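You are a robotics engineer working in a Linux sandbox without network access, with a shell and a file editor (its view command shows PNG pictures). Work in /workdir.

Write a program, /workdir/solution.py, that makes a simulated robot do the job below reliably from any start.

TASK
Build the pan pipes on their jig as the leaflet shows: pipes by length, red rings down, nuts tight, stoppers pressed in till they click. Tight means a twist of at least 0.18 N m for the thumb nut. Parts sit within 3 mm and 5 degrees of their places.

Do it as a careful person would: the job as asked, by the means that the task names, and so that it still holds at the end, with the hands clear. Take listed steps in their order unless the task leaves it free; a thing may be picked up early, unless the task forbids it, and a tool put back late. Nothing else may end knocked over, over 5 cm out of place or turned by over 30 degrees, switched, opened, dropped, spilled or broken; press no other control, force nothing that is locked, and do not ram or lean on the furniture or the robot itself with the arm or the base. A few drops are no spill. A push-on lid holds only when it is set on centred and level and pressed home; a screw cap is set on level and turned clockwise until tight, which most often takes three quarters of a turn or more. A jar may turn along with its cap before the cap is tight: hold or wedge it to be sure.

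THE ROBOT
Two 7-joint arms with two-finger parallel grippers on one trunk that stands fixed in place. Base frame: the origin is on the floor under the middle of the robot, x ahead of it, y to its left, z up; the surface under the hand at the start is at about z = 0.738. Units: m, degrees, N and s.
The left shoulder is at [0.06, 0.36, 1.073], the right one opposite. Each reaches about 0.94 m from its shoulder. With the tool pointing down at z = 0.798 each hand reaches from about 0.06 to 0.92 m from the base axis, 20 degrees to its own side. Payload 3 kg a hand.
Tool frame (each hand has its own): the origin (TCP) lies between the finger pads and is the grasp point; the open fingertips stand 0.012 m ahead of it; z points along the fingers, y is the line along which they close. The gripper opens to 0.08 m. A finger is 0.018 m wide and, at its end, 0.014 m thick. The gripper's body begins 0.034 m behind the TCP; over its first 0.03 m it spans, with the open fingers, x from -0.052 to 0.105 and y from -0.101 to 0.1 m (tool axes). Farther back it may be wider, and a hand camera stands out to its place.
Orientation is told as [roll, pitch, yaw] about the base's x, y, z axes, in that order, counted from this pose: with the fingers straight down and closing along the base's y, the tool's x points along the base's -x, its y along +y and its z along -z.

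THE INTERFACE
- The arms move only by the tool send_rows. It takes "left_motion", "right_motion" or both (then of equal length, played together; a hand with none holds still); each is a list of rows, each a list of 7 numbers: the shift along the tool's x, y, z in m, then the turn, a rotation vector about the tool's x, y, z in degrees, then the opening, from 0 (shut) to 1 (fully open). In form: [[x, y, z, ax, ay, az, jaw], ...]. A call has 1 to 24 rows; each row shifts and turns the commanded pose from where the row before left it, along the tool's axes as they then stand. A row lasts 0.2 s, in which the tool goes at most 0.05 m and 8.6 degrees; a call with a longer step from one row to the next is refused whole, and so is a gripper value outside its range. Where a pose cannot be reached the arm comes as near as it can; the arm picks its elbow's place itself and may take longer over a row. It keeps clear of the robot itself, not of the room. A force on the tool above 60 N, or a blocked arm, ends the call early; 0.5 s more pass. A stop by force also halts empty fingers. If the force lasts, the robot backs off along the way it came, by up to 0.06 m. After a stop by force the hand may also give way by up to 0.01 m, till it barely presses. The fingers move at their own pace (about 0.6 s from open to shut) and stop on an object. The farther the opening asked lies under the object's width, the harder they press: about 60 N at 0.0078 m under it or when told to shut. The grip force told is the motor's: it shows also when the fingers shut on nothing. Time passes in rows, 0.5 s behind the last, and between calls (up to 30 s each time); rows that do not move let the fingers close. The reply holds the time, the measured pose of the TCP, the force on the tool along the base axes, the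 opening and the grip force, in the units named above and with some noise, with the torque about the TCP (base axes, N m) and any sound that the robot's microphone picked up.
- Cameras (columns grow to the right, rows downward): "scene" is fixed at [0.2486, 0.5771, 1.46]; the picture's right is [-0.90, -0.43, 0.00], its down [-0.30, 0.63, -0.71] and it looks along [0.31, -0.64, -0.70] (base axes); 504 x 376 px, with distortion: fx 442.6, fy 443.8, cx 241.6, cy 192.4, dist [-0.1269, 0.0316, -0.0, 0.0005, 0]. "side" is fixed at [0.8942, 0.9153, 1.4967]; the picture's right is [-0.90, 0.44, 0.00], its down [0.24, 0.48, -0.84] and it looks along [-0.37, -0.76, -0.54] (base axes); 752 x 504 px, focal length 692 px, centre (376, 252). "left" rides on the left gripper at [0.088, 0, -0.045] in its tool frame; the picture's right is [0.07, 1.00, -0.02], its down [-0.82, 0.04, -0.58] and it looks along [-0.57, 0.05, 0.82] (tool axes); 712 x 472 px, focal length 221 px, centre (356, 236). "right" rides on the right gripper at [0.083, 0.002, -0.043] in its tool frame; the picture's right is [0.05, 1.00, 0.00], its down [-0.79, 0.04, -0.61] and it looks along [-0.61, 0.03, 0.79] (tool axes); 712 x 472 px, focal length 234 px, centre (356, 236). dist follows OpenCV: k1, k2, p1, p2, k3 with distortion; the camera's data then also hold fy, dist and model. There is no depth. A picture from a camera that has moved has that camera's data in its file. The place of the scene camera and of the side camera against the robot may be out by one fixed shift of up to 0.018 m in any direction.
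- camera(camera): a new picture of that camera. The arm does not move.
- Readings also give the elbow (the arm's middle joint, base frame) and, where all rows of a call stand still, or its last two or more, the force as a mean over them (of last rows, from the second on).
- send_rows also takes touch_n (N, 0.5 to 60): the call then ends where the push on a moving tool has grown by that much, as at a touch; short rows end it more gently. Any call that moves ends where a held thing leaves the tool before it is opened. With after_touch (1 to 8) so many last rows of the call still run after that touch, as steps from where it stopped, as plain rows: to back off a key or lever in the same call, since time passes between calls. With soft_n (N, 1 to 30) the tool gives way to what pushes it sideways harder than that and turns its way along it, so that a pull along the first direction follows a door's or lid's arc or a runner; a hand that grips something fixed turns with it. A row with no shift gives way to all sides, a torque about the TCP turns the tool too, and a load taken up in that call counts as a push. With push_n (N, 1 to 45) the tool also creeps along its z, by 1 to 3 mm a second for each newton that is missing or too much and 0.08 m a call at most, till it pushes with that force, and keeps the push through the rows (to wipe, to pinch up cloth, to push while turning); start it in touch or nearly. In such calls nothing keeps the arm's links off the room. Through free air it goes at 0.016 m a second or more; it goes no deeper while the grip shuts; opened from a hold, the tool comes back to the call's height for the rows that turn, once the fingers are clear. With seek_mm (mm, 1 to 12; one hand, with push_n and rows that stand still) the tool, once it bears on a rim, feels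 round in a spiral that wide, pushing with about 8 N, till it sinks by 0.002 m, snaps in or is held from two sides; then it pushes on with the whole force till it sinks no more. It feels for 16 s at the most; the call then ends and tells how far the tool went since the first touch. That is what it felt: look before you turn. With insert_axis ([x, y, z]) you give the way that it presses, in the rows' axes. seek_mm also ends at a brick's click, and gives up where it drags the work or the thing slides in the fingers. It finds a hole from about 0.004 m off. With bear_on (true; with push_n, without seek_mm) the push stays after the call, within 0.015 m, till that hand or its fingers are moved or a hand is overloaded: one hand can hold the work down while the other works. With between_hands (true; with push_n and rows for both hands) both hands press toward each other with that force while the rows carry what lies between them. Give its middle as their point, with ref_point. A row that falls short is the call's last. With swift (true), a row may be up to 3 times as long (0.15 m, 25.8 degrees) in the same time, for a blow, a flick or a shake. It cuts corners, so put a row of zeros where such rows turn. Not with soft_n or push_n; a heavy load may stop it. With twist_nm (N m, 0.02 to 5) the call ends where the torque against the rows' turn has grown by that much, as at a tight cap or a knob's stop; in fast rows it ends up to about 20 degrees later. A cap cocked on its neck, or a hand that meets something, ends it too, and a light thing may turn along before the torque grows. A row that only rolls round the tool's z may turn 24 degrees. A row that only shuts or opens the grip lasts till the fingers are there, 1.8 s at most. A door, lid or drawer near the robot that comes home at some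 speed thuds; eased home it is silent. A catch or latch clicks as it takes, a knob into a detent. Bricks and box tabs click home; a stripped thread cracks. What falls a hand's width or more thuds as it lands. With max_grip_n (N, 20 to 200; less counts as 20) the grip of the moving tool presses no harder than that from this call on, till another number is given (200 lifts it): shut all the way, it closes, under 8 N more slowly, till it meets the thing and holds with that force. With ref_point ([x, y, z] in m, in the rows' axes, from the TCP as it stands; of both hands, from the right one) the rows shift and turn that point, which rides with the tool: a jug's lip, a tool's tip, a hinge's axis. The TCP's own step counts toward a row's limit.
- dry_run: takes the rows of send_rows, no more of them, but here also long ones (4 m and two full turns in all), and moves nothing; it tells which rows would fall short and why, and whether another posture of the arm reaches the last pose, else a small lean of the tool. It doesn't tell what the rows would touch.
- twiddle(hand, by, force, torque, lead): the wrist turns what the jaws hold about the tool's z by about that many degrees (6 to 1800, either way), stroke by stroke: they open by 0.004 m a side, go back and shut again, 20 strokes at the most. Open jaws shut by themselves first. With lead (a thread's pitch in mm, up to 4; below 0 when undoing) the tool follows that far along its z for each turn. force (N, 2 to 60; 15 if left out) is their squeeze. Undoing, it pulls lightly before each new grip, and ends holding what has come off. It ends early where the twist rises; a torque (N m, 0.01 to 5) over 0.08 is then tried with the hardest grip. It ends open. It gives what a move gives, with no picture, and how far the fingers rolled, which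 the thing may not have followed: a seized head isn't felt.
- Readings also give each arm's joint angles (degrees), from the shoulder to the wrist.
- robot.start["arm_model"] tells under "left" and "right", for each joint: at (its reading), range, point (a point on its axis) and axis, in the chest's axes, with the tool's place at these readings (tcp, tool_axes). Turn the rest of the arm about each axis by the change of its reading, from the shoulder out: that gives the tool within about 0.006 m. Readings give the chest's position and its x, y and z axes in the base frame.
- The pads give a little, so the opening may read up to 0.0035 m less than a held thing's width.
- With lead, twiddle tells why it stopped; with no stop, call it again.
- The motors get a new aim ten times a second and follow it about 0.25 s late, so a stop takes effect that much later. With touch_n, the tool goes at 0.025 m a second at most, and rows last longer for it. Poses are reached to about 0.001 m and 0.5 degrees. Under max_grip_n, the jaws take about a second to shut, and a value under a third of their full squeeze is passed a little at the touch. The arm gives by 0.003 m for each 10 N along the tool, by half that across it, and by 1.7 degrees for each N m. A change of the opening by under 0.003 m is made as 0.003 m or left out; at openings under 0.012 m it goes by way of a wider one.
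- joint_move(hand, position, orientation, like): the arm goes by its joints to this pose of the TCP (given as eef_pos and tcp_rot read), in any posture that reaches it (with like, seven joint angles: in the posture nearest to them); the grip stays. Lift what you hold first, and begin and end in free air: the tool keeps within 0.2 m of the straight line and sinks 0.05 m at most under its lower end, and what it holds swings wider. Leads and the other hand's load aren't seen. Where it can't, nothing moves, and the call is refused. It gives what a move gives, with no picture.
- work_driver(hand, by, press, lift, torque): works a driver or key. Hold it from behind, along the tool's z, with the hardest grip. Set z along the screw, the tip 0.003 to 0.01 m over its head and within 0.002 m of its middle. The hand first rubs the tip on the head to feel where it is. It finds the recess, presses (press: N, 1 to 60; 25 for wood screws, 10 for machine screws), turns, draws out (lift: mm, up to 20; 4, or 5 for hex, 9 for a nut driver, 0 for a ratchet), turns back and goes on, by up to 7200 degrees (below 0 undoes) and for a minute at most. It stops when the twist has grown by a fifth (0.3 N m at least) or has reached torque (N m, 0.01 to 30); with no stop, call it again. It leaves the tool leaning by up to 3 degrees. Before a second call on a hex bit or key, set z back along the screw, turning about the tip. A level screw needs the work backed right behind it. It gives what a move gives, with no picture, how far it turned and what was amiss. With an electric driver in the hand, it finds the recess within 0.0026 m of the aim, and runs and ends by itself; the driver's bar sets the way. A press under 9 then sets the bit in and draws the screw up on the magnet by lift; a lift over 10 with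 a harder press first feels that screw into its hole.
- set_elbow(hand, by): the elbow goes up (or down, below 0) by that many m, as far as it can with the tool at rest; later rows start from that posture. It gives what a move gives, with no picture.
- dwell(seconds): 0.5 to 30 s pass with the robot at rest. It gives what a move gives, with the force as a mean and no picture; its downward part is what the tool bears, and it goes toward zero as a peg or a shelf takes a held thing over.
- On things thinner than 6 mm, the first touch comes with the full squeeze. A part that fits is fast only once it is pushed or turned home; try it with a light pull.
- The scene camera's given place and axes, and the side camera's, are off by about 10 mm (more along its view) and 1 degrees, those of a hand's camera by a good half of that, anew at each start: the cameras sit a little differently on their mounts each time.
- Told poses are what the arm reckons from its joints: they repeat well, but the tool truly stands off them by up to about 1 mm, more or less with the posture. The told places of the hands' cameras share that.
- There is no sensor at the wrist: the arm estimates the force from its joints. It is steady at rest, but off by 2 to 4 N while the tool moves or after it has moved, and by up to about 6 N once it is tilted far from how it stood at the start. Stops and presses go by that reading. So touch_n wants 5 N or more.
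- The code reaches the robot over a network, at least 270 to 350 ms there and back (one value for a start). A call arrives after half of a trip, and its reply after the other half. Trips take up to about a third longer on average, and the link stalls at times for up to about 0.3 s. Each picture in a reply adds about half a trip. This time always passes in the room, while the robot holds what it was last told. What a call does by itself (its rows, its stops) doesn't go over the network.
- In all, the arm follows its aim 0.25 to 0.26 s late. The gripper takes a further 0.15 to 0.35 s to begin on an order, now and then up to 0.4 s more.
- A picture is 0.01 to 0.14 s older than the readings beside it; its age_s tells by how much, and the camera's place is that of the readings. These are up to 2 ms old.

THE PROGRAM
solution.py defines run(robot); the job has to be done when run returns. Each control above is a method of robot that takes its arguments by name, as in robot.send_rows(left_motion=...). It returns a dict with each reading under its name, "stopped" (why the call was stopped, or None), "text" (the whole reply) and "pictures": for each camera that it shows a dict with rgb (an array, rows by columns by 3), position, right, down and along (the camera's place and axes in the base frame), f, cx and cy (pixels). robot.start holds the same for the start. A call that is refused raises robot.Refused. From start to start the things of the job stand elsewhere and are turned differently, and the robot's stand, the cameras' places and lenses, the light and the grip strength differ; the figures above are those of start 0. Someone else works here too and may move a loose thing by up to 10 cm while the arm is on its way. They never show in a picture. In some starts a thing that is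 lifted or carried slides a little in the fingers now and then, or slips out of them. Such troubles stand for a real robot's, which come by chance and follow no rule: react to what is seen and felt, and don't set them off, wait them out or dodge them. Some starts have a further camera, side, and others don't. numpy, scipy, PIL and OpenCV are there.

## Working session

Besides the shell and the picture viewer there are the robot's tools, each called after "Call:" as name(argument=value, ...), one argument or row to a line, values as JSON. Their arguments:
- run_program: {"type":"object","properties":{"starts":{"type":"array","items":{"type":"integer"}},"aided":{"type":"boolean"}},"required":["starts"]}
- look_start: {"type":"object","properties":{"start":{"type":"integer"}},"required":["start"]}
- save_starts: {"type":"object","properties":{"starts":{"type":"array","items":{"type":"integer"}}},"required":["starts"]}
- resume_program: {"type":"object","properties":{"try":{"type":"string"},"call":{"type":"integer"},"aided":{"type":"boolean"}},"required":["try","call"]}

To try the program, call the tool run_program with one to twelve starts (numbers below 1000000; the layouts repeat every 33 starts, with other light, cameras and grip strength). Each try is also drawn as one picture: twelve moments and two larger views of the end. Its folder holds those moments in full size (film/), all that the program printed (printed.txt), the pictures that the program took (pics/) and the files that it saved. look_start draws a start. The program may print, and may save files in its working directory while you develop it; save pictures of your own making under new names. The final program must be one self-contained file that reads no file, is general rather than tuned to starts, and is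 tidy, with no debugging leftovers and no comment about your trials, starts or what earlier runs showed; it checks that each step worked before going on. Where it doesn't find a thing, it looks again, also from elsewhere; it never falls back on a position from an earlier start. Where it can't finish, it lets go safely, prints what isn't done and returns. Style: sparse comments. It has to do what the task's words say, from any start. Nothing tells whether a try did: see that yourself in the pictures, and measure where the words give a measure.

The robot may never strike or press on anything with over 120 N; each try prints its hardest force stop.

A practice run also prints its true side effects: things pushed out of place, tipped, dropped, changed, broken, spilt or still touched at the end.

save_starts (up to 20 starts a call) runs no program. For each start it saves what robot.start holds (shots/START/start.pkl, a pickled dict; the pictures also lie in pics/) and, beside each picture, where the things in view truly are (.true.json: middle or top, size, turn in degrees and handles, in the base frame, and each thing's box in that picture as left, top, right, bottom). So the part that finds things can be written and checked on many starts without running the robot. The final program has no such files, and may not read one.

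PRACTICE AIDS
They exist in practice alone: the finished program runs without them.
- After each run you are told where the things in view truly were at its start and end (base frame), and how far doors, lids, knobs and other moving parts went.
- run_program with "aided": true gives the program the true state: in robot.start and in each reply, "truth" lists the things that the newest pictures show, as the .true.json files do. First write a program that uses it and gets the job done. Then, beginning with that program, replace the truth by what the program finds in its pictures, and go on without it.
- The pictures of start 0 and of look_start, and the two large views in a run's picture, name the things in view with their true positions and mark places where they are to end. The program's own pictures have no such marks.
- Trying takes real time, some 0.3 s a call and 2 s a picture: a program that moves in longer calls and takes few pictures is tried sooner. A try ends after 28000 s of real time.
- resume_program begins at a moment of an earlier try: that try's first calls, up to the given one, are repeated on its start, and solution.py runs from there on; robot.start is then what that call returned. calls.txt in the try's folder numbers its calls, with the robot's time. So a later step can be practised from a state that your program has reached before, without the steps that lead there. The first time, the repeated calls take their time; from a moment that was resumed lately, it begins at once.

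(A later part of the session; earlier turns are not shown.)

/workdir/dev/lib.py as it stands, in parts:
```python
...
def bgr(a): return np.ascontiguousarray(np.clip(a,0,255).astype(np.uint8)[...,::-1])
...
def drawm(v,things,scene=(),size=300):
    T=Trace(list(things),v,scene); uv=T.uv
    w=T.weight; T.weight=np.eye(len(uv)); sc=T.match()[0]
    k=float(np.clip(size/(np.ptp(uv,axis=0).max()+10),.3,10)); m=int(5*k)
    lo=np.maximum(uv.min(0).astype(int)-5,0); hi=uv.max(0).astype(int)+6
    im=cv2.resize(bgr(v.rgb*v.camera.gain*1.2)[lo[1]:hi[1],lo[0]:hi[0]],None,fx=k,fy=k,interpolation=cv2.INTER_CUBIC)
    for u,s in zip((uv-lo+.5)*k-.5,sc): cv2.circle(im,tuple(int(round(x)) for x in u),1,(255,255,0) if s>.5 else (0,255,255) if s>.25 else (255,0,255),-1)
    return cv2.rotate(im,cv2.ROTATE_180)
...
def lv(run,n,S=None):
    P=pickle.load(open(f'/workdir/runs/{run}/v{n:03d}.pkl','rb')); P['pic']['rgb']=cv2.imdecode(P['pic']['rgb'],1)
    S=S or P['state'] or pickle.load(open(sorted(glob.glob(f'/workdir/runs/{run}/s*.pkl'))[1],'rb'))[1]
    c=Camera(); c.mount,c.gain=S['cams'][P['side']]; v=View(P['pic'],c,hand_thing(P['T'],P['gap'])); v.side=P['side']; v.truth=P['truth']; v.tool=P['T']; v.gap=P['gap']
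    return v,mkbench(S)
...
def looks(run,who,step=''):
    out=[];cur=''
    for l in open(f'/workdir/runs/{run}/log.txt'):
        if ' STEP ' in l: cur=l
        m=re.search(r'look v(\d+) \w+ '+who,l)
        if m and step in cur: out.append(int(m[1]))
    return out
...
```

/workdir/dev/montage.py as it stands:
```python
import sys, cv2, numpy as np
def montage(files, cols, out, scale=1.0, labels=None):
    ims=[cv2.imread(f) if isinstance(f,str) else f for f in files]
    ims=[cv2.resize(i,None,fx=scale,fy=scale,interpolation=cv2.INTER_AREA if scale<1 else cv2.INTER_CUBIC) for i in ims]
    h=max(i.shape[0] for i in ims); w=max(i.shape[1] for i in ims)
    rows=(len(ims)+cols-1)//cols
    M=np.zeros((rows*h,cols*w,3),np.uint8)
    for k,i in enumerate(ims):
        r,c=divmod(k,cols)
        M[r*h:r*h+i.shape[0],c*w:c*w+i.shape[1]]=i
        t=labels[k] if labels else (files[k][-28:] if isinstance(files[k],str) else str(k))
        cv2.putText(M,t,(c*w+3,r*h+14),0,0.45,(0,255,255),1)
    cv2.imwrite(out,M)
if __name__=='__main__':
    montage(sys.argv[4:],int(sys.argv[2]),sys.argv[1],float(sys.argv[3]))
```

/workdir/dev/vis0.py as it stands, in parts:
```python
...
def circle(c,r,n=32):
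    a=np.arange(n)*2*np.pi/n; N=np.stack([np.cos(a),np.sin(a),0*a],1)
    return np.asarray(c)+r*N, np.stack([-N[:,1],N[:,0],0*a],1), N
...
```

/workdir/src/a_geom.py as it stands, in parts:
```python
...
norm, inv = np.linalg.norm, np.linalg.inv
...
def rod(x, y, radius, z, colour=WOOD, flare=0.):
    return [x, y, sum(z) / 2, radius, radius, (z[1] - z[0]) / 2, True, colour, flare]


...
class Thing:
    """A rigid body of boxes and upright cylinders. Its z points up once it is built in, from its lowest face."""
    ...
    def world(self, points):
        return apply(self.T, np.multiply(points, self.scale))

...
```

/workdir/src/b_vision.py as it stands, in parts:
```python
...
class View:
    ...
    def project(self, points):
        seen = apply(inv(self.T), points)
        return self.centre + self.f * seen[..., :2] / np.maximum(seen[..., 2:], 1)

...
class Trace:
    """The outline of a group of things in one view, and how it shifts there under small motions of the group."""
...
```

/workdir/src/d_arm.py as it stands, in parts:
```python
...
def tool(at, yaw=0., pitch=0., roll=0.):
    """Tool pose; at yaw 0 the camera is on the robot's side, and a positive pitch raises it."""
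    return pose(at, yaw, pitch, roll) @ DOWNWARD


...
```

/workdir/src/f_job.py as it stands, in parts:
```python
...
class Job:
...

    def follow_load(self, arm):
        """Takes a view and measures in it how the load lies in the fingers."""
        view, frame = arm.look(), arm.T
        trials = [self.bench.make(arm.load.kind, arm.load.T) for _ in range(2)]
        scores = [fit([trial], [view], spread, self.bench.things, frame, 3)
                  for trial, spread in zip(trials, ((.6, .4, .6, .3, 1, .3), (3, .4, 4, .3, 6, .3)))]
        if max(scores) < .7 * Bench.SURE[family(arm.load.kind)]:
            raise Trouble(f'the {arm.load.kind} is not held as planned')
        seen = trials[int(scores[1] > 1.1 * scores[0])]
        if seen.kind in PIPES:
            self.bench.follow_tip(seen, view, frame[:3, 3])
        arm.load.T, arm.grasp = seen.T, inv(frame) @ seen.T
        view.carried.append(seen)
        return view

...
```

```bash
cd /workdir/dev; W=130 ./lg 012_start0 340 420 | grep -v "work moved" | cut -d' ' -f3- | sed 's/follow_load//' | head -40; W=260 ./lg 012_start0 340 340 | tail -1
```

```text
#340 look v052 left build_in
#340 seated pipe 1 0.65 err [-0.65 -1.1 0.06]
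#340 STEP fit the pipe 2 real 853s
#340 PLAN 0s ('left', 'pipe 2', 1, 'cost 9', 'at', [259.0, -80.0, 90.0], '[612.9 228.8 918.6 | -15.0 0.0 0.0]', 'open 28.4'
#342 look v053 left observe
#344 look v054 left observe
#348 descend left -0.4 off [ 0.61 -0.32]
#350 picked True [ 0.13 -0.08 0.02 0. 0. 0. ] gap 15.7 of 16.4
#352 look v055 left 
#352 load moved [ 0.81 0.13 -0.23 -0.1 -0.26 -0.1 ] tip [ 0.05 0.42 -0.22] score [0.58 0.57] err [-0.06 0.9 1.23]
#354 look v056 left 
#354 load moved [-0.26 -0.17 0.31 0.04 0.6 0.05] tip [ 1.53 -0.3 0.29] score [0.54 0.54] err [-0.29 1.32 0.55]
#359 descend left 55.1 off [-0.04 -0.27]
#360 inserted False [ 0.44 -0.06 64.94 0.04 -0.07 0. ]
#362 look v057 left 
#362 load moved [ 0.22 -0.02 -0.72 0.42 -0.56 -0.06] tip [-1.44 -1.26 -0.71] score [0.6 0.59] err [-0.5 0.42 0.64]
#364 look v058 left 
#364 load moved [ 0.31 -0.05 0.06 0.41 0.34 -0.06] tip [ 1.32 -1.27 0.04] score [0.52 0.51] err [-0.61 1.75 1.3 ]
#369 descend left 55.4 off [-0.15 -0.33]
#370 inserted False [ 0.88 0.77 66.33 0.3 -0.15 0. ]
#372 look v059 left 
#372 load moved [ 0.22 0.19 -0.37 -0.19 -0.3 -0.01] tip [-0.67 0.76 -0.35] score [0.59 0.58] err [0.29 0.52 0.95]
#374 look v060 left 
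#374 load moved [ 0.08 0.02 -0.72 -0.03 -2.38 -0.08] tip [-6.93 0.12 -0.8 ] score [0.48 0.48] err [-0.81 -1.86 1.76]
#379 descend left 56.6 off [-0.16 -0.35]
#380 inserted False [ 0.78 -0.91 65.17 -0.23 0.11 0. ]
#382 look v061 left 
#382 load moved [ 0.5 -0.13 0.24 -0.12 2.28 -0.04] tip [7.2 0.23 0.32] score [0.56 0.56] err [-0.12 1.65 1.61]
#384 look v062 left 
#384 load moved [-0.39 0.01 -0.13 -0.43 -2.68 -0.15] tip [-8.26 1.28 -0.22] score [0.47 0.47] err [ 0.45 -3.06 1.64]
#389 descend left 55.2 off [-0.22 -0.52]
#390 inserted False [-0.78 -0.09 65.17 -0.05 0.17 0. ]
#392 look v063 left 
#392 load moved [ 0.48 -0.04 0.2 0.3 2.03 0.03] tip [ 6.46 -0.91 0.32] score [0.56 0.56] err [0.12 1.16 1.59]
#394 look v064 left 
#394 load moved [-0.46 0.05 -0.23 0.15 -2.99 -0.07] tip [-9.26 -0.4 -0.46] score [0.51 0.5 ] err [-0.4 -3.51 2.24]
#399 descend left 55.3 off [ 0.43 -0.51]
#400 inserted False [-0.98 1.06 64.96 0.14 0.27 -0. ]
#402 look v065 left 
#402 load moved [ 0.59 -0.07 0.15 -0.54 1.9 -0.06] tip [6.17 1.53 0.37] score [0.56 0.56] err [0.17 1.36 1.85]
 684.3 #340 PLAN 0s ('left', 'pipe 2', 1, 'cost 9', 'at', [259.0, -80.0, 90.0], '[612.9 228.8 918.6 | -15.0 0.0 0.0]', 'open 28.4', 'build', '[609.6 30.6 938.7 | -97.0 0.0 0.0]')
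```

```bash
cd /workdir/dev; cat > t16.py <<'EOF'
from lib import *
ims=[]
for run,ns in (('012_start0',(55,56,60,62)),('012_start8',looks('012_start8','follow_load','fit the pipe 3')[:4]),('012_start14',looks('012_start14','follow_load','fit the pipe 3')[5:9])):
  for n in ns:
    v,_=lv(run,n); v2,B=lv(run,n+1); t=B.held[0]; t.T=v.tool@inv(v2.tool)@t.T
    u=v.project(t.world([0,0,5])).astype(int); k=6; r=22
    im=cv2.resize(bgr(v.rgb*v.camera.gain*1.2)[u[1]-r:u[1]+r,u[0]-r:u[0]+r],None,fx=k,fy=k,interpolation=cv2.INTER_CUBIC)
    for p in (Trace([t],v,[]).uv-(u-r)+.5)*k-.5: cv2.circle(im,tuple(int(round(q)) for q in p),1,(255,255,0),-1)
    for p in (Trace([B.built[2]],v,[]).uv-(u-r)+.5)*k-.5: cv2.circle(im,tuple(int(round(q)) for q in p),1,(0,255,0),-1)
    ims.append(cv2.rotate(im,cv2.ROTATE_180))
montage(ims,4,'/tmp/m.png')
EOF
OMP_NUM_THREADS=1 python3 t16.py; grep -h PLAN ../runs/012_start{8,14}/log.txt | grep "'pipe" | awk '{print $2,$5,$7,$(NF-2)}' | tr '\n' ';'
```

```text
#192 ('right', 8', 129.8;#212 ('right', 4', 129.8;#358 ('right', 1', 100.3;#380 ('right', 2', 100.4;#403 ('left', 3', -94.7;#456 ('left', 3', -94.8;#458 ('left', 3', -79.8;#460 ('left', 3', -109.8;#492 ('right', 4', 85.3;#536 ('right', 5', 85.3;#568 ('right', 6', 85.3;#590 ('left', 7', -64.7;#615 ('right', 8', 85.3;#82 ('right', 8', 85.2;#207 ('left', 1', -4.8;#320 ('right', 1', -4.6;#344 ('left', 2', -94.4;#369 ('left', 3', -94.4;#410 ('left', 3', -94.4;#473 ('right', 4', 85.7;#497 ('right', 5', 85.8;#519 ('right', 6', 85.6;#571 ('left', 7', -64.4;#596 ('right', 8', 85.8;
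```

View /tmp/m.png

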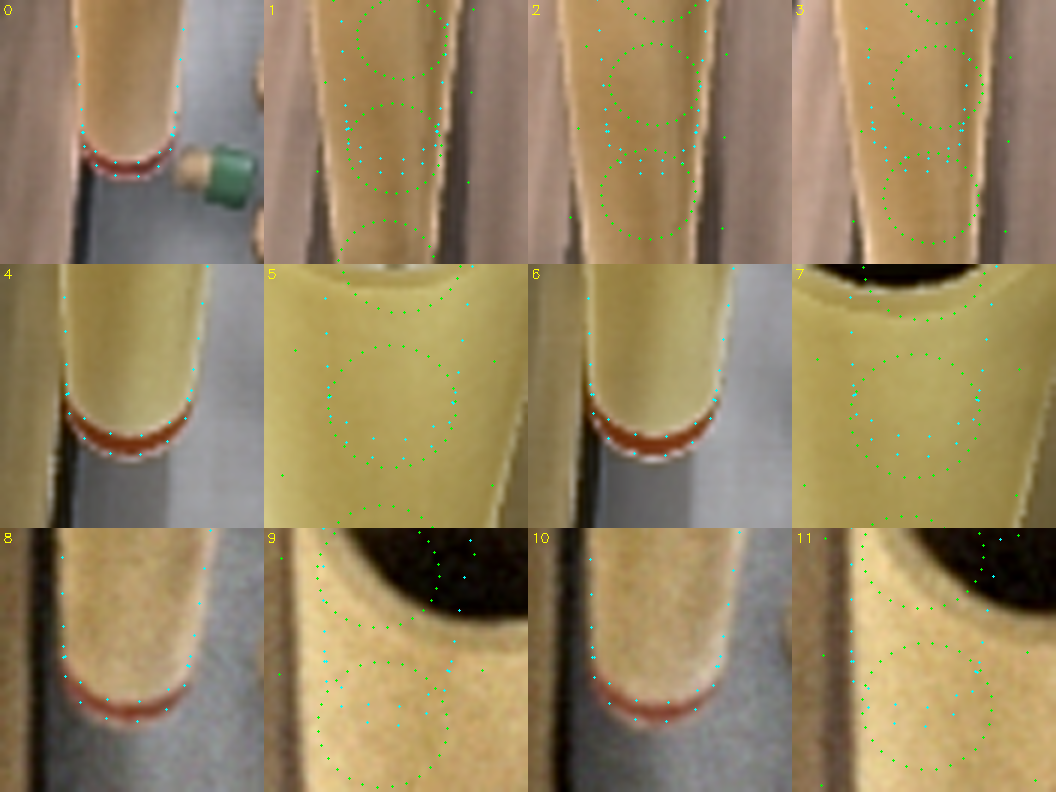

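```bash
cd /workdir/dev; f(){ W=330 ./lg $1 $2 $3 a | cut -d' ' -f3- | sed -E 's/ Tz [-0-9.]+//; s/(\] \[[^]]*\] \[[^]]*\]) .*(right_|_force|angles).*/\1/; s/row [0-9]+ \(.*hand\):(.{12}).*/STOP\1/' | cut -c1-${4:-170}; echo; }; f 012_start0 765 772 330; f 012_start0 813 824; f 012_start8 893 899; grep -n "fell short" ../runs/012_start14/log.txt | awk '{print $3}' | tr '\n' ' '
```

```text
look v157 right look_at
search [] missing ['stopper']
STEP fit the stopper of pipe 3 real 2006s
PLAN 0s ('right', 'stopper', 0, 'cost 13', 'at', [180.0, 33.0, 8.0], '[485.6 168.6 764.0 | 162.8 45.0 0.0]', 'open 28.2', 'build', '[606.2 -0.5 933.9 | 82.7 -48.0 -0.0]')
. r 24 [ 486.9 159.9 1056.7] [160.1, 44.8, 0.2] F [0.4, -1.3, -1.2] gap 28.3 0.0 
. r 12 [485.9 168.4 878.6] [162.5, 45.1, -0.3] F [0.0, -0.3, -0.5] gap 28.3 0.1 
look v158 right observe
. r 8 [485.8 168.2 789.6] [162.5, 45.1, -0.3] F [0.2, -0.2, -0.5] gap 28.3 0.1 
look v159 right observe
. r 2 [485.5 168.9 785.9] [162.2, 45.1, 0.5] F [-0.3, 0.0, 0.0] gap 28.3 0.0 
. r 2 [485.2 168.8 786. ] [162.2, 44.9, 0.1] F [1.0, -1.2, -0.3] gap 28.3 0.0 

look v167 right build_in
seated stopper 0.46 err [-0.33 2.93 -5.05]
STEP fit the stopper of pipe 4 real 2109s
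PLAN 0s ('right', 'stopper', 0, 'cost 20', 'at', [58.0, 33.0, 8.0], '[473.5 54.1 764.0 | 131.6 50.0 -0.0]', 'open 22.2', 'build', '[603.4 -22.8 907.7 | 82.7 -43.0 0.0]')
. r 24 [473.4 55.1 878.2] [131.4, 50.2, -0.1] F [1.6, 0.7, -0.4] gap 21.8 0.1 
. r 1 [473.3 55.2 878.3] [131.4, 50.2, -0.1] F [1.6, 0.7, -0.4] gap 21.8 0.0 
look v168 right observe
. r 8 [473.8 53.7 789. ] [127.4, 50.2, -0.1] F [-0.5, 0.1, -0.7] gap 21.8 0.0 
look v169 right observe
. r 2 [473.9 54.6 787.2] [126.7, 50.2, -0.4] F [0.0, 1.2, 3.4] gap 22.0 0.5 
. r 2 [473.9 54.3 787. ] [126.6, 49.6, -0.5] F [0.8, 1.1, 6.4] gap 22.0 0.6 
MISSED [473.6 52.1 784.9 | 127.7 49.6 0.5] [473.9 54.3 787.0 | 126.6 49.6 -0.5] [-70.6 -70. 121.7 105.2 13.5 52.3 -73.3]
. r 2 [473.8 54.2 786.8] [126.7, 50.0, -0.5] F [-0.9, 0.6, 8.5] gap 21.8 0.1 
. r 12 {'touch_n': 6} [473.4 53.9 787.3] [127.1, 50.1, 0.0] F [0.2, 1.0, 2.0] gap 22.0 0.1 STOP the force o
. r 12 {'touch_n': 8} [473.7 54. 787.2] [127.7, 50.2, 0.1] F [0.7, 1.3, 2.2] gap 22.0 0.1 STOP the force o
descend left 23.6 off [-0.23 0.57]
TROUBLE Trouble('the fingers were stopped on the way to the stopper') 
. r 4 [473.4 53.1 787.3] [127.7, 50.1, 0.2] F [0.9, 2.8, 0.6] gap 22.0 0.2 

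. r 10 {'touch_n': 6} [614.5 -48. 997.2] [85.0, -0.2, -0.4] F [3.2, -0.2, 3.2] gap 0.0 40.8 STOP the force o
descend left 1.7 off [-0.4 0.43]
. r 6 {'push_n': 15} [615. -47.8 997. ] [85.5, -0.2, -0.3] F [3.0, 0.0, 14.6] gap 0.0 41.4 
. r 6 {'push_n': 28} [616.2 -46.1 996.9] [85.5, -0.4, -0.8] F [2.0, -0.5, 29.5] gap 0.0 40.6 
. r 6 {'push_n': 44} [617.3 -44.8 995.7] [85.5, -0.6, -1.3] F [1.9, -1.2, 44.7] gap 0.0 40.4 snap 
. r 4 [614.3 -48. 996. ] [85.1, -0.2, -0.1] F [3.1, 0.0, 2.0] gap 0.0 40.8 
TROUBLE Trouble('the right arm fell short') 
. r 4 [614.4 -48.1 996. ] [85.1, -0.2, -0.1] F [3.2, 0.0, 1.0] gap 0.0 40.4 
. r 4 [ 614.4 -48.2 1025.4] [85.0, -0.2, -0.1] F [1.6, -1.7, -0.3] gap 0.0 40.9 

TROUBLE TROUBLE TROUBLE TROUBLE TROUBLE 
```

```bash
cd /workdir/dev; cat > lf <<'EOF'
#!/bin/bash
W=400 /workdir/dev/lg $1 $2 $3 a | sed -E 's/^ ?[0-9.]+ //; s/ Tz [-0-9.]+//; s/(\] \[[^]]*\] \[[^]]*\]) .*(right_|_force|angles).*/\1/; s/row [0-9]+ \([a-z]+ hand\):(.{12}).{1,40}/STOP\1/; s/hand out of reach, approached as far as the arm can//' | cut -c1-${4:-170}; echo
EOF
chmod +x lf; ./lf 012_start0 777 781 300; ./lf 012_start8 62 87 300 | grep -B1 -A1 "row "; ./lg 012_start14 759 970 | grep -E "PLAN|TROUBLE|search \[\(" | cut -c1-200 | head -12
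```

```text
#777 . r 24 [ 484.1 169.6 1108.9] [161.8, 45.0, -0.1] F [0.6, -0.2, -0.6] gap 15.0 36.9 ['right : row 12 (row 12: the arm would meet the other arm; short by 0.019 m and 0.0 degrees)']
#778 . r 20 [ 708.1 129. 1064.9] [138.1, -4.1, -27.3] F [-0.7, -0.8, 0.9] gap 15.0 36.9 
#778 TROUBLE Trouble('the right arm fell short') 
#779 . r 4 [ 708. 129. 1065.] [138.1, -4.1, -27.3] F [-0.8, -0.8, 0.9] gap 15.0 37.4 
#780 . r 24 [484.5 169. 778.3] [162.0, 44.8, 0.0] F [0.2, -0.1, -1.4] gap 15.0 36.9 
#781 . r 1 [484.3 169. 778.5] [162.0, 44.8, 0.0] F [0.2, -0.1, -1.4] gap 15.0 37.0 

#64 . r 5 [ 391.3 -481.7 1102. ] [0.3, -0.2, 0.1] F [3.1, 0.3, -1.6] gap 35.6 0.0 
#65 . l 24 [ 402.1 -293. 1102.4] [-92.3, 0.0, 0.0] F [1.3, 0.7, 0.5] gap 42.0 0.0 ['left : row 22 (row 22: the arm would meet the other arm; short by 0.01 m and 2.0 degrees)']
#66 . l 12 [ 402.2 -293.4 870.4] [-92.2, 0.0, 0.0] F [0.7, -0.3, 0.1] gap 42.0 0.0 
1467.1 #759 PLAN 0s ('right', 'stopper', 0, 'cost 17', 'at', [-146.0, 40.0, 8.0], '[533.5 -160.1 766.9 | 146.5 50.0 0.0]', 'open 28.2', 'build', '[689.9 -76.3 878.5 | 85.6 -43.0 -0.0]')
1561.0 #804 search [('stopper', 0, [-235.0, -238.0, -2.0])] missing []
1561.0 #804 TROUBLE Trouble('the stopper did not stay in its place') 
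1566.4 #807 PLAN 9s ('right', 'stopper', 0, 'cost 15', 'at', [184.0, 22.0, 8.0], '[575.7 152.6 765.1 | -165.8 0.0 0.0]', 'open 28.1', 'rest', '[537.1 -241.9 765.2 | -4.8 0.0 0.0]')
1621.8 #828 PLAN 0s ('right', 'stopper', 0, 'cost 11', 'at', [-225.0, 46.0, 8.0], '[536.4 -241.9 767.0 | -4.8 50.0 -0.0]', 'open 28.2', 'build', '[689.0 -76.6 879.7 | 85.6 -43.0 -0.0]')
1651.3 #844 TROUBLE Trouble('the right arm fell short') 
1674.7 #856 PLAN 0s ('right', 'stopper', 0, 'cost 16', 'at', [-225.0, 43.0, 9.0], '[539.4 -242.2 767.5 | -5.1 50.0 0.0]', 'open 28.2', 'build', '[683.6 -77.9 880.7 | 55.6 -43.0 0.0]')
1702.5 #872 TROUBLE Trouble('the right arm fell short') 
1725.3 #884 PLAN 0s ('right', 'stopper', 0, 'cost 18', 'at', [-224.0, 43.0, 9.0], '[539.9 -241.4 767.8 | -4.2 45.0 0.0]', 'open 28.2', 'build', '[691.9 -78.2 879.8 | 115.6 -48.0 0.0]')
1755.0 #900 TROUBLE Trouble('the right arm fell short') 
1778.2 #912 PLAN 0s ('right', 'stopper', 0, 'cost 28', 'at', [-223.0, 42.0, 9.0], '[541.1 -240.3 767.4 | -5.2 50.0 -0.0]', 'open 22.2', 'build', '[689.3 -77.1 879.5 | 85.6 -43.0 -0.0]')
1781.3 #914 PLAN 0s ('right', 'stopper', 0, 'cost 23', 'at', [-223.0, 38.0, 9.0], '[545.2 -240.3 767.4 | -2.7 45.0 -0.0]', 'open 22.2', 'build', '[691.4 -77.0 879.5 | 100.6 -48.0 0.0]')
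```

```bash
cd /workdir/dev; ./lf 012_start14 838 844 200;  ./lf 012_start14 868 872 200 | tail -6; grep -h MISSED ../runs/012*/log.txt | tr -s ' ' | sed -E 's/(\] \[[^]]*\] \[[^]]*\]) .*/\1/' | python3 -c "
import sys,re,numpy as np
for l in sys.stdin:
    a,b,j=[np.array(x.replace('|','').split(),float) for x in re.findall(r'\[([^]]*)\]',l)]
    if abs(b-a)[2]<10: print((b-a).round().astype(int),j.round().astype(int))
" | tr -s ' ' | awk 'NR%2' | head -24
```

```text
#838 . r 4 [ 539.7 -241.8 793.1] [-5.5, 50.3, -0.3] F [1.6, 0.3, -0.9] gap 14.8 36.7 
#838 picked True [-0.67 -0.03 2.92 0.28 0. 0.01] gap 14.8 of 16.2
#839 . r 24 [633.4 -71.8 958.9] [85.7, -43.1, 0.0] F [1.2, -0.5, 0.5] gap 14.8 37.1 
#840 . r 3 [633.4 -71.9 958.9] [85.7, -43.0, 0.0] F [1.3, -0.4, 0.5] gap 14.8 37.2 
#841 look v184 right follow_load
#841 load moved [ 0.15 0.1 -0.74 0.15 0.85 -0.08] tip [ 0.44 0.04 -0.85] score [0.55 0.55] err [-0.15 -0.95 -1.32]
#841 top moved [-1.17 0.5 0. ] 0.37
#842 . r 10 [689.1 -75.7 902.4] [86.0, -44.2, -0.1] F [1.3, -1.5, 9.1] gap 14.8 36.6 
#842 MISSED [688.6 -76.8 898.5 | 85.5 -43.9 0.2] [689.1 -75.7 902.4 | 86.0 -44.2 -0.1] [ -1.7 34.8 22.7 104.1 50.4 38. -109.8]
#843 look v185 right follow_load
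#843 load moved [-0.47 0.22 0.1 0.19 -4.39 -0.21] tip [-1.9 0.13 0.64] score [0.45 0.47] err [-0.56 0.43 0.16]
#843 top moved [-1.59 0.75 1.04] 0.37
#844 . r 2 [689.1 -77.9 902.9] [85.6, -39.9, -0.2] F [1.3, 1.9, 23.8] gap 14.8 36.7 
#844 TROUBLE Trouble('the right arm fell short') 

#871 look v191 right follow_load
#871 load moved [ 0.32 0.02 -0.46 -0.1 -1.22 -0. ] tip [-0.07 0.06 -0.31] score [0.42 0.45] err [-0.36 -0.39 -0.51]
#871 top moved [ 2.44 1.41 -0.93] 0.36
#872 . r 2 [686.3 -77.7 902.2] [56.5, -43.6, -1.4] F [1.3, -4.1, 22.4] gap 15.0 36.5 
#872 TROUBLE Trouble('the right arm fell short') 

[-2 0 -2 0 0 0] [38 48 8 79 -8 54 23]
[0 2 2 0 0 0] [ 9 55 42 83 -43 56 -128]
[ 0 1 -4 0 0 0] [ 18 21 14 102 -7 57 -61]
[ 0 2 2 -1 0 -1] [-71 -70 122 105 14 52 -73]
[ 0 1 -4 0 0 0] [ 27 23 9 133 -8 25 19]
[2 2 2 0 0 0] [-20 35 27 98 -20 34 -1]
[3 1 1 0 0 0] [ 23 40 9 77 -6 64 -72]
[ 2 -1 2 0 0 0] [ 8 30 6 109 -5 41 17]
[-3 0 0 0 0 0] [ 8 27 18 84 -9 71 23]
[0 1 4 0 0 0] [ -2 35 23 104 50 38 -110]
[ 1 0 6 1 0 -1] [ 4 41 11 93 61 64 -127]
[-2 20 -1 3 0 0] [ 44 50 25 77 -22 58 -19]
```

```bash
cd /workdir/dev; W=130 ./lg 012_start1 48 82 | cut -d' ' -f3- | grep -v look | head -22; ./lg 012_start1 228 233 | cut -c1-120 | grep -E "seated|inserted"; cat > t16.py <<'EOF'
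from lib import *
ims=[]
for run in ('012_start1','012_start0'):
  for n in looks(run,'follow_load','post band')[:2]:
    v,_=lv(run,n); v2,B=lv(run,n+1); t=B.held[0]; t.T=v.tool@inv(v2.tool)@t.T; v.carried.append(t)
    ims.append(drawm(v,[B.jig],B.things,800))
montage(ims,2,'/tmp/m.png')
EOF
OMP_NUM_THREADS=1 python3 t16.py
```

```text
#49 picked True [-1.29 -0.92 2.57 -0. 0.19 -0.07] gap 28.5 of 28.7
#51 load moved [ 0.35 -0.02 -0.43 0.06 -0.05 0.28] tip [ 0.34 -0.03 -0.43] score [0.65 0.65] err [0.63 0.65 0.62]
#51 work moved True [ 0.19 -2.42 0. 0. 0. 0.05] 0.42 
#53 load moved [-0.04 0.31 0.37 0.16 -0.13 0.12] tip [-0.07 0.27 0.37] score [0.64 0.64] err [0.7 0.77 0.84]
#53 work moved True [-0.01 0.09 0. 0. 0. -0.04] 0.42 
#58 descend left 4.8 off [0.44 0.21]
#59 inserted False [ 0.01 0.55 16.3 0.33 -0.22 0.21]
#61 load moved [ 0.15 -0.11 -0.45 -0.16 -0.98 -0.12] tip [-0.09 -0.07 -0.45] score [0.63 0.63] err [1.16 0.64 0.69]
#61 work moved True [-0.01 0.49 0. 0. 0. -0.3 ] 0.42 
#63 load moved [ 0.38 -0.37 0.16 -0.08 0.05 -0.03] tip [ 0.39 -0.35 0.16] score [0.63 0.63] err [0.83 1.55 0.84]
#63 work moved True [-0.06 -0.16 0. 0. 0. 0.08] 0.41 
#68 descend left 8.0 off [1.14 0.19]
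#69 inserted False [ 0.13 -0.74 16.39 0.08 0. -0.32]
#71 load moved [-0.27 0.47 -0.11 -0.02 0.04 0.02] tip [-0.26 0.47 -0.11] score [0.64 0.64] err [1.16 1.39 0.75]
#71 work moved True [ 0.22 0.32 0. 0. 0. -0.1 ] 0.43 
#73 load moved [-0.35 -0.09 0.07 0.16 -0.1 0.07] tip [-0.38 -0.13 0.07] score [0.64 0.64] err [1.34 1.16 0.37]
#73 work moved True [-0.01 -0.36 0. 0. 0. 0.16] 0.44 
#78 descend left 5.0 off [0.65 0.49]
#79 inserted False [-0.67 -0.45 15.92 0.11 -0.34 0.14]
#81 load moved [ 0.22 -0.29 0.03 0.03 -1.23 -0.14] tip [-0.07 -0.3 0.02] score [0.64 0.64] err [0.47 1.1 0.64]
#81 work moved True [-0.23 0.12 0. 0. 0. -0.11] 0.45 
 438.2 #230 inserted True [-0.17 0.17 1.44 -0.05 0.01 -0.19]
 442.6 #233 seated post band 0.70 err [ 1.11 1.4 -1.26]
```

View /tmp/m.png

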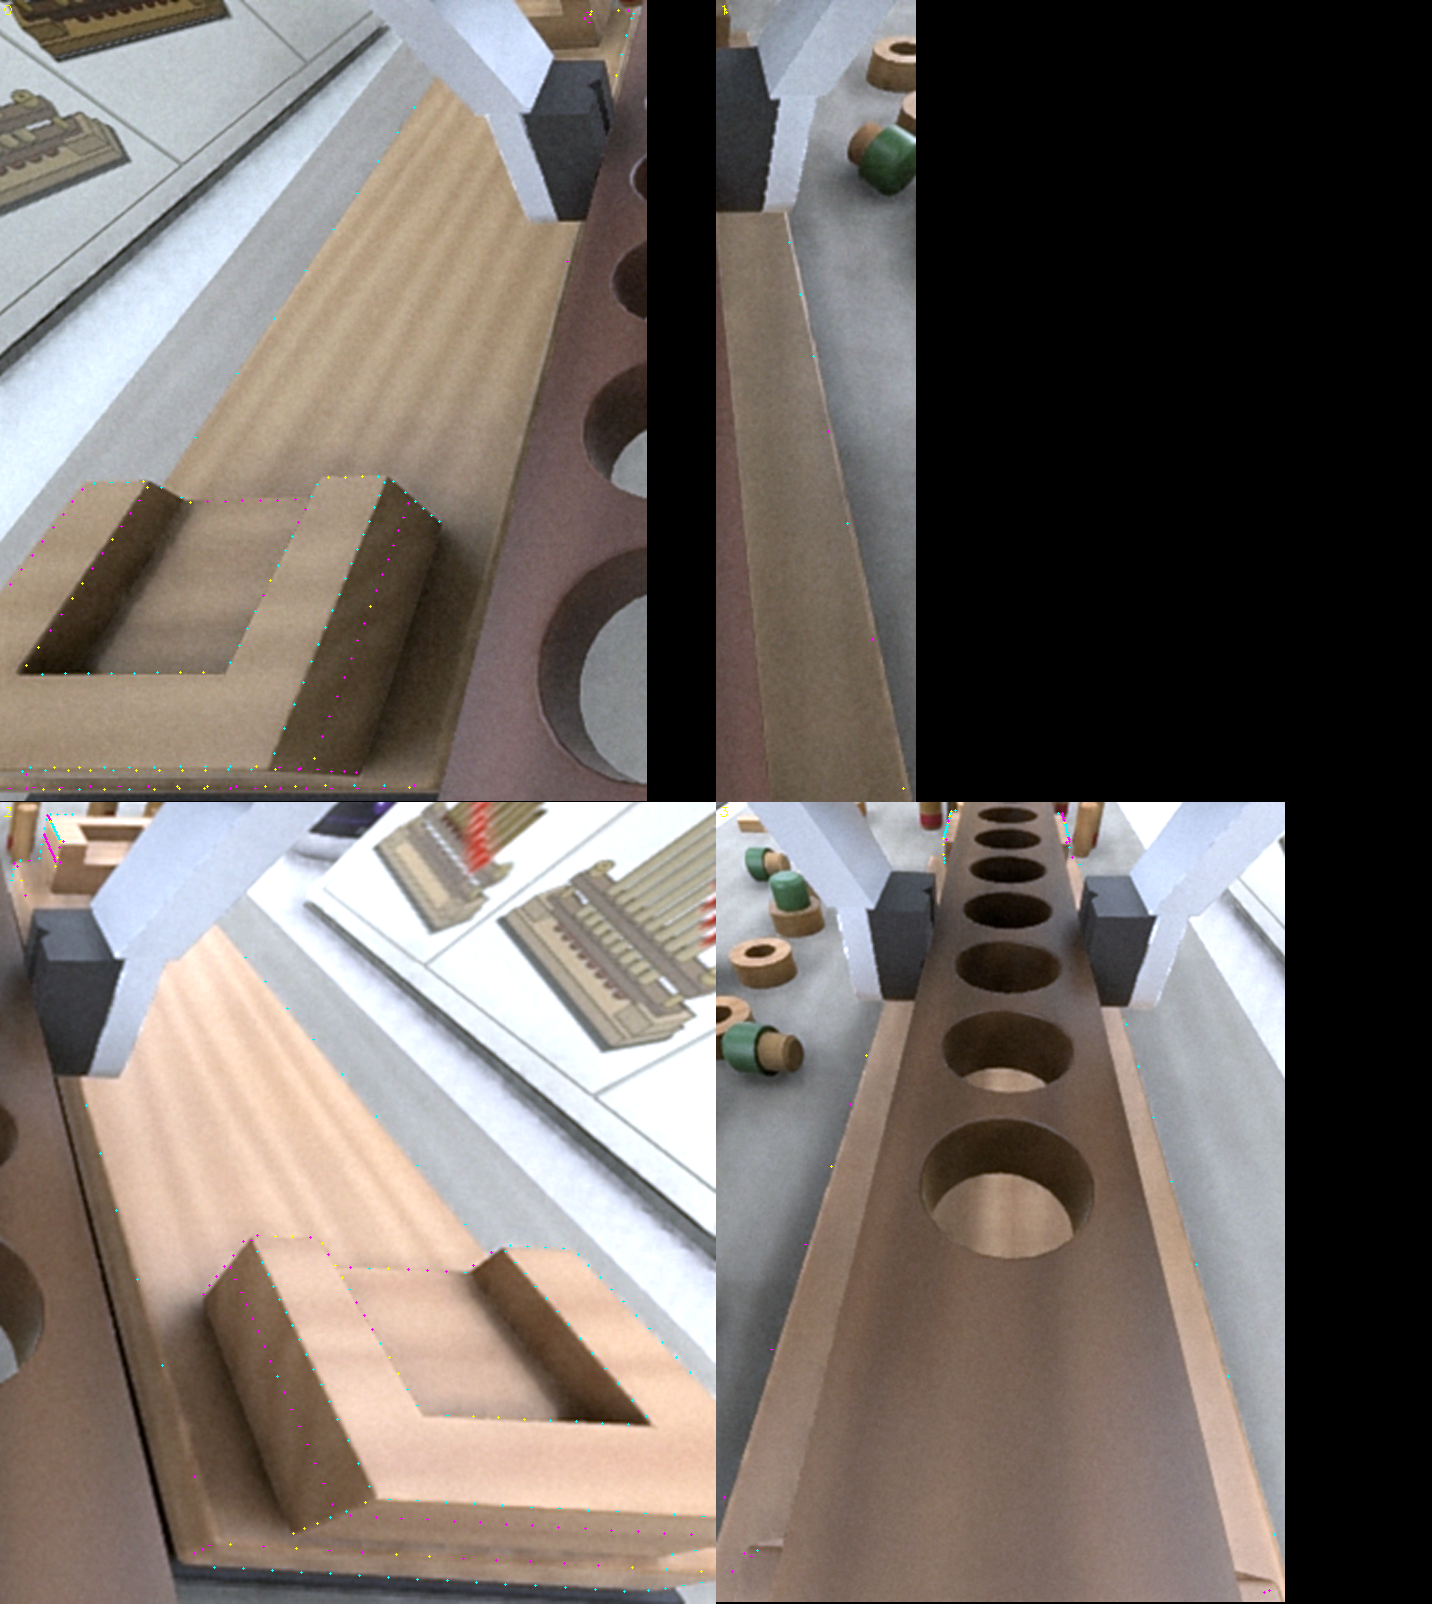

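```bash
cd /workdir/dev; ./lf 012_start14 655 692 125 | grep -E "moved|picked|inserted|descend|touch"; cat > t16.py <<'EOF'
from lib import *
ims=[]
for run,st,k in (('012_start14','stopper of pipe 2',4),('012_start14','stopper of pipe 6',8),('012_start8','stopper of pipe 4',6)):
  for n in looks(run,'follow_load',st)[:(5 if k==4 else 3)]:
    v,_=lv(run,n); v2,B=lv(run,n+1)
    if not B.held: B=_; v2=v
    t=B.held[0]; t.T=v.tool@inv(v2.tool)@t.T; p=B.built[k]
    top=Thing(p.kind,p.T,p.scale,(np.array([rod(0,0,8.3,(p.height-25,p.height))]),p.holes))
    ims.append(drawm(v,[t,top],set(B.things)-{p},400))
montage(ims,4,'/tmp/m.png')
EOF
OMP_NUM_THREADS=1 python3 t16.py
```

```text
#656 . r 11 {'touch_n': 6} [ 547. -217.6 767.5] [-2.4, 45.0, 0.1] F [1.5, -0.3, -0.8] gap 28.1 0.1 
#656 descend left 0.6 off [ 0.2 -0.03]
#658 picked True [ 0.08 0.35 -0.47 -2.35 0. -0.12] gap 14.8 of 16.2
#661 load moved [ 1.64 -0.12 1.29 -0. 1.99 0.06] tip [ 2.29 -0.11 0.99] score [0.64 0.65] 
#661 top moved [ 1.36 -0.99 0. ] 0.42
#663 load moved [ 0.58 0.07 -0.22 0. -0.23 0.06] tip [ 0.5 0.08 -0.18] score [0.44 0.31] 
#663 top moved [-2.53 1.7 1.15] 0.57
#667 . r 10 {'touch_n': 6} [696. 12.4 960.6] [85.5, -49.7, -0.3] F [0.8, -0.4, 1.3] gap 14.8 31.3 STOP the force o
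#667 descend left 1.5 off [ 0.14 -0.02]
#668 load moved [ 2.87 0.45 -2.5 0.25 14.9 -0.29] tip [ 7.6 0.3 -6. ] score [0.25 0.36] 
#669 inserted False [-9.64 0.2 17. -0.59 14.96 0.08]
#671 load moved [-3.33 0.12 1.15 -0.1 -2.27 0.18] tip [-3.89 0.2 1.88] score [0.58 0.62] 
#671 top moved [-0.23 0.32 0. ] 0.57
#673 load moved [-1.34 -0.17 0.58 -0.16 0.6 0.02] tip [-1.18 -0.12 0.42] score [0.47 0.06] 
#673 top moved [ 0.45 -0.3 -0.19] 0.50
#677 . r 10 {'touch_n': 6} [695.7 12.9 966.1] [86.1, -62.9, -0.4] F [1.0, 0.3, 1.0] gap 14.8 31.4 STOP the force o
#678 . r 8 {'touch_n': 8} [695.8 13. 966.1] [86.3, -63.2, -0.6] F [1.3, 0.4, 1.2] gap 14.8 30.8 STOP the force o
#678 descend left 9.0 off [-0.45 0.6 ]
#679 inserted False [ 0.44 0.29 18.37 -0.27 -0.21 -0. ]
#681 load moved [-2.87 -0.2 3.09 -0.14 -2.73 0.11] tip [-3.66 -0.13 3.71] score [0.54 0.64] 
#681 top moved [ 0.09 -0.31 0. ] 0.61
#683 load moved [ 0.02 -0.14 0.12 -0.03 -0.48 -0.02] tip [-0.14 -0.13 0.2 ] score [0.64 0.07] 
#683 top moved [ 0.31 0.03 -0.05] 0.57
#687 . r 10 {'touch_n': 6} [695.8 9.5 962.1] [86.3, -59.7, -0.7] F [1.4, 0.9, 1.7] gap 14.8 31.2 STOP the force o
#688 . r 6 {'touch_n': 8} [696.1 9.8 962. ] [86.3, -59.7, -0.7] F [2.0, 0.1, 1.2] gap 14.8 31.5 STOP the force o
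#688 descend left 5.9 off [0.1 0.19]
#689 load moved [ 2.51 0.24 -1.11 0.5 -0.49 -0.34] tip [ 2.33 0.01 -1.02] score [0.49 0.09] 
#689 inserted True [-0.89 -0.13 4.36 -0.73 -0.41 -0. ]
```

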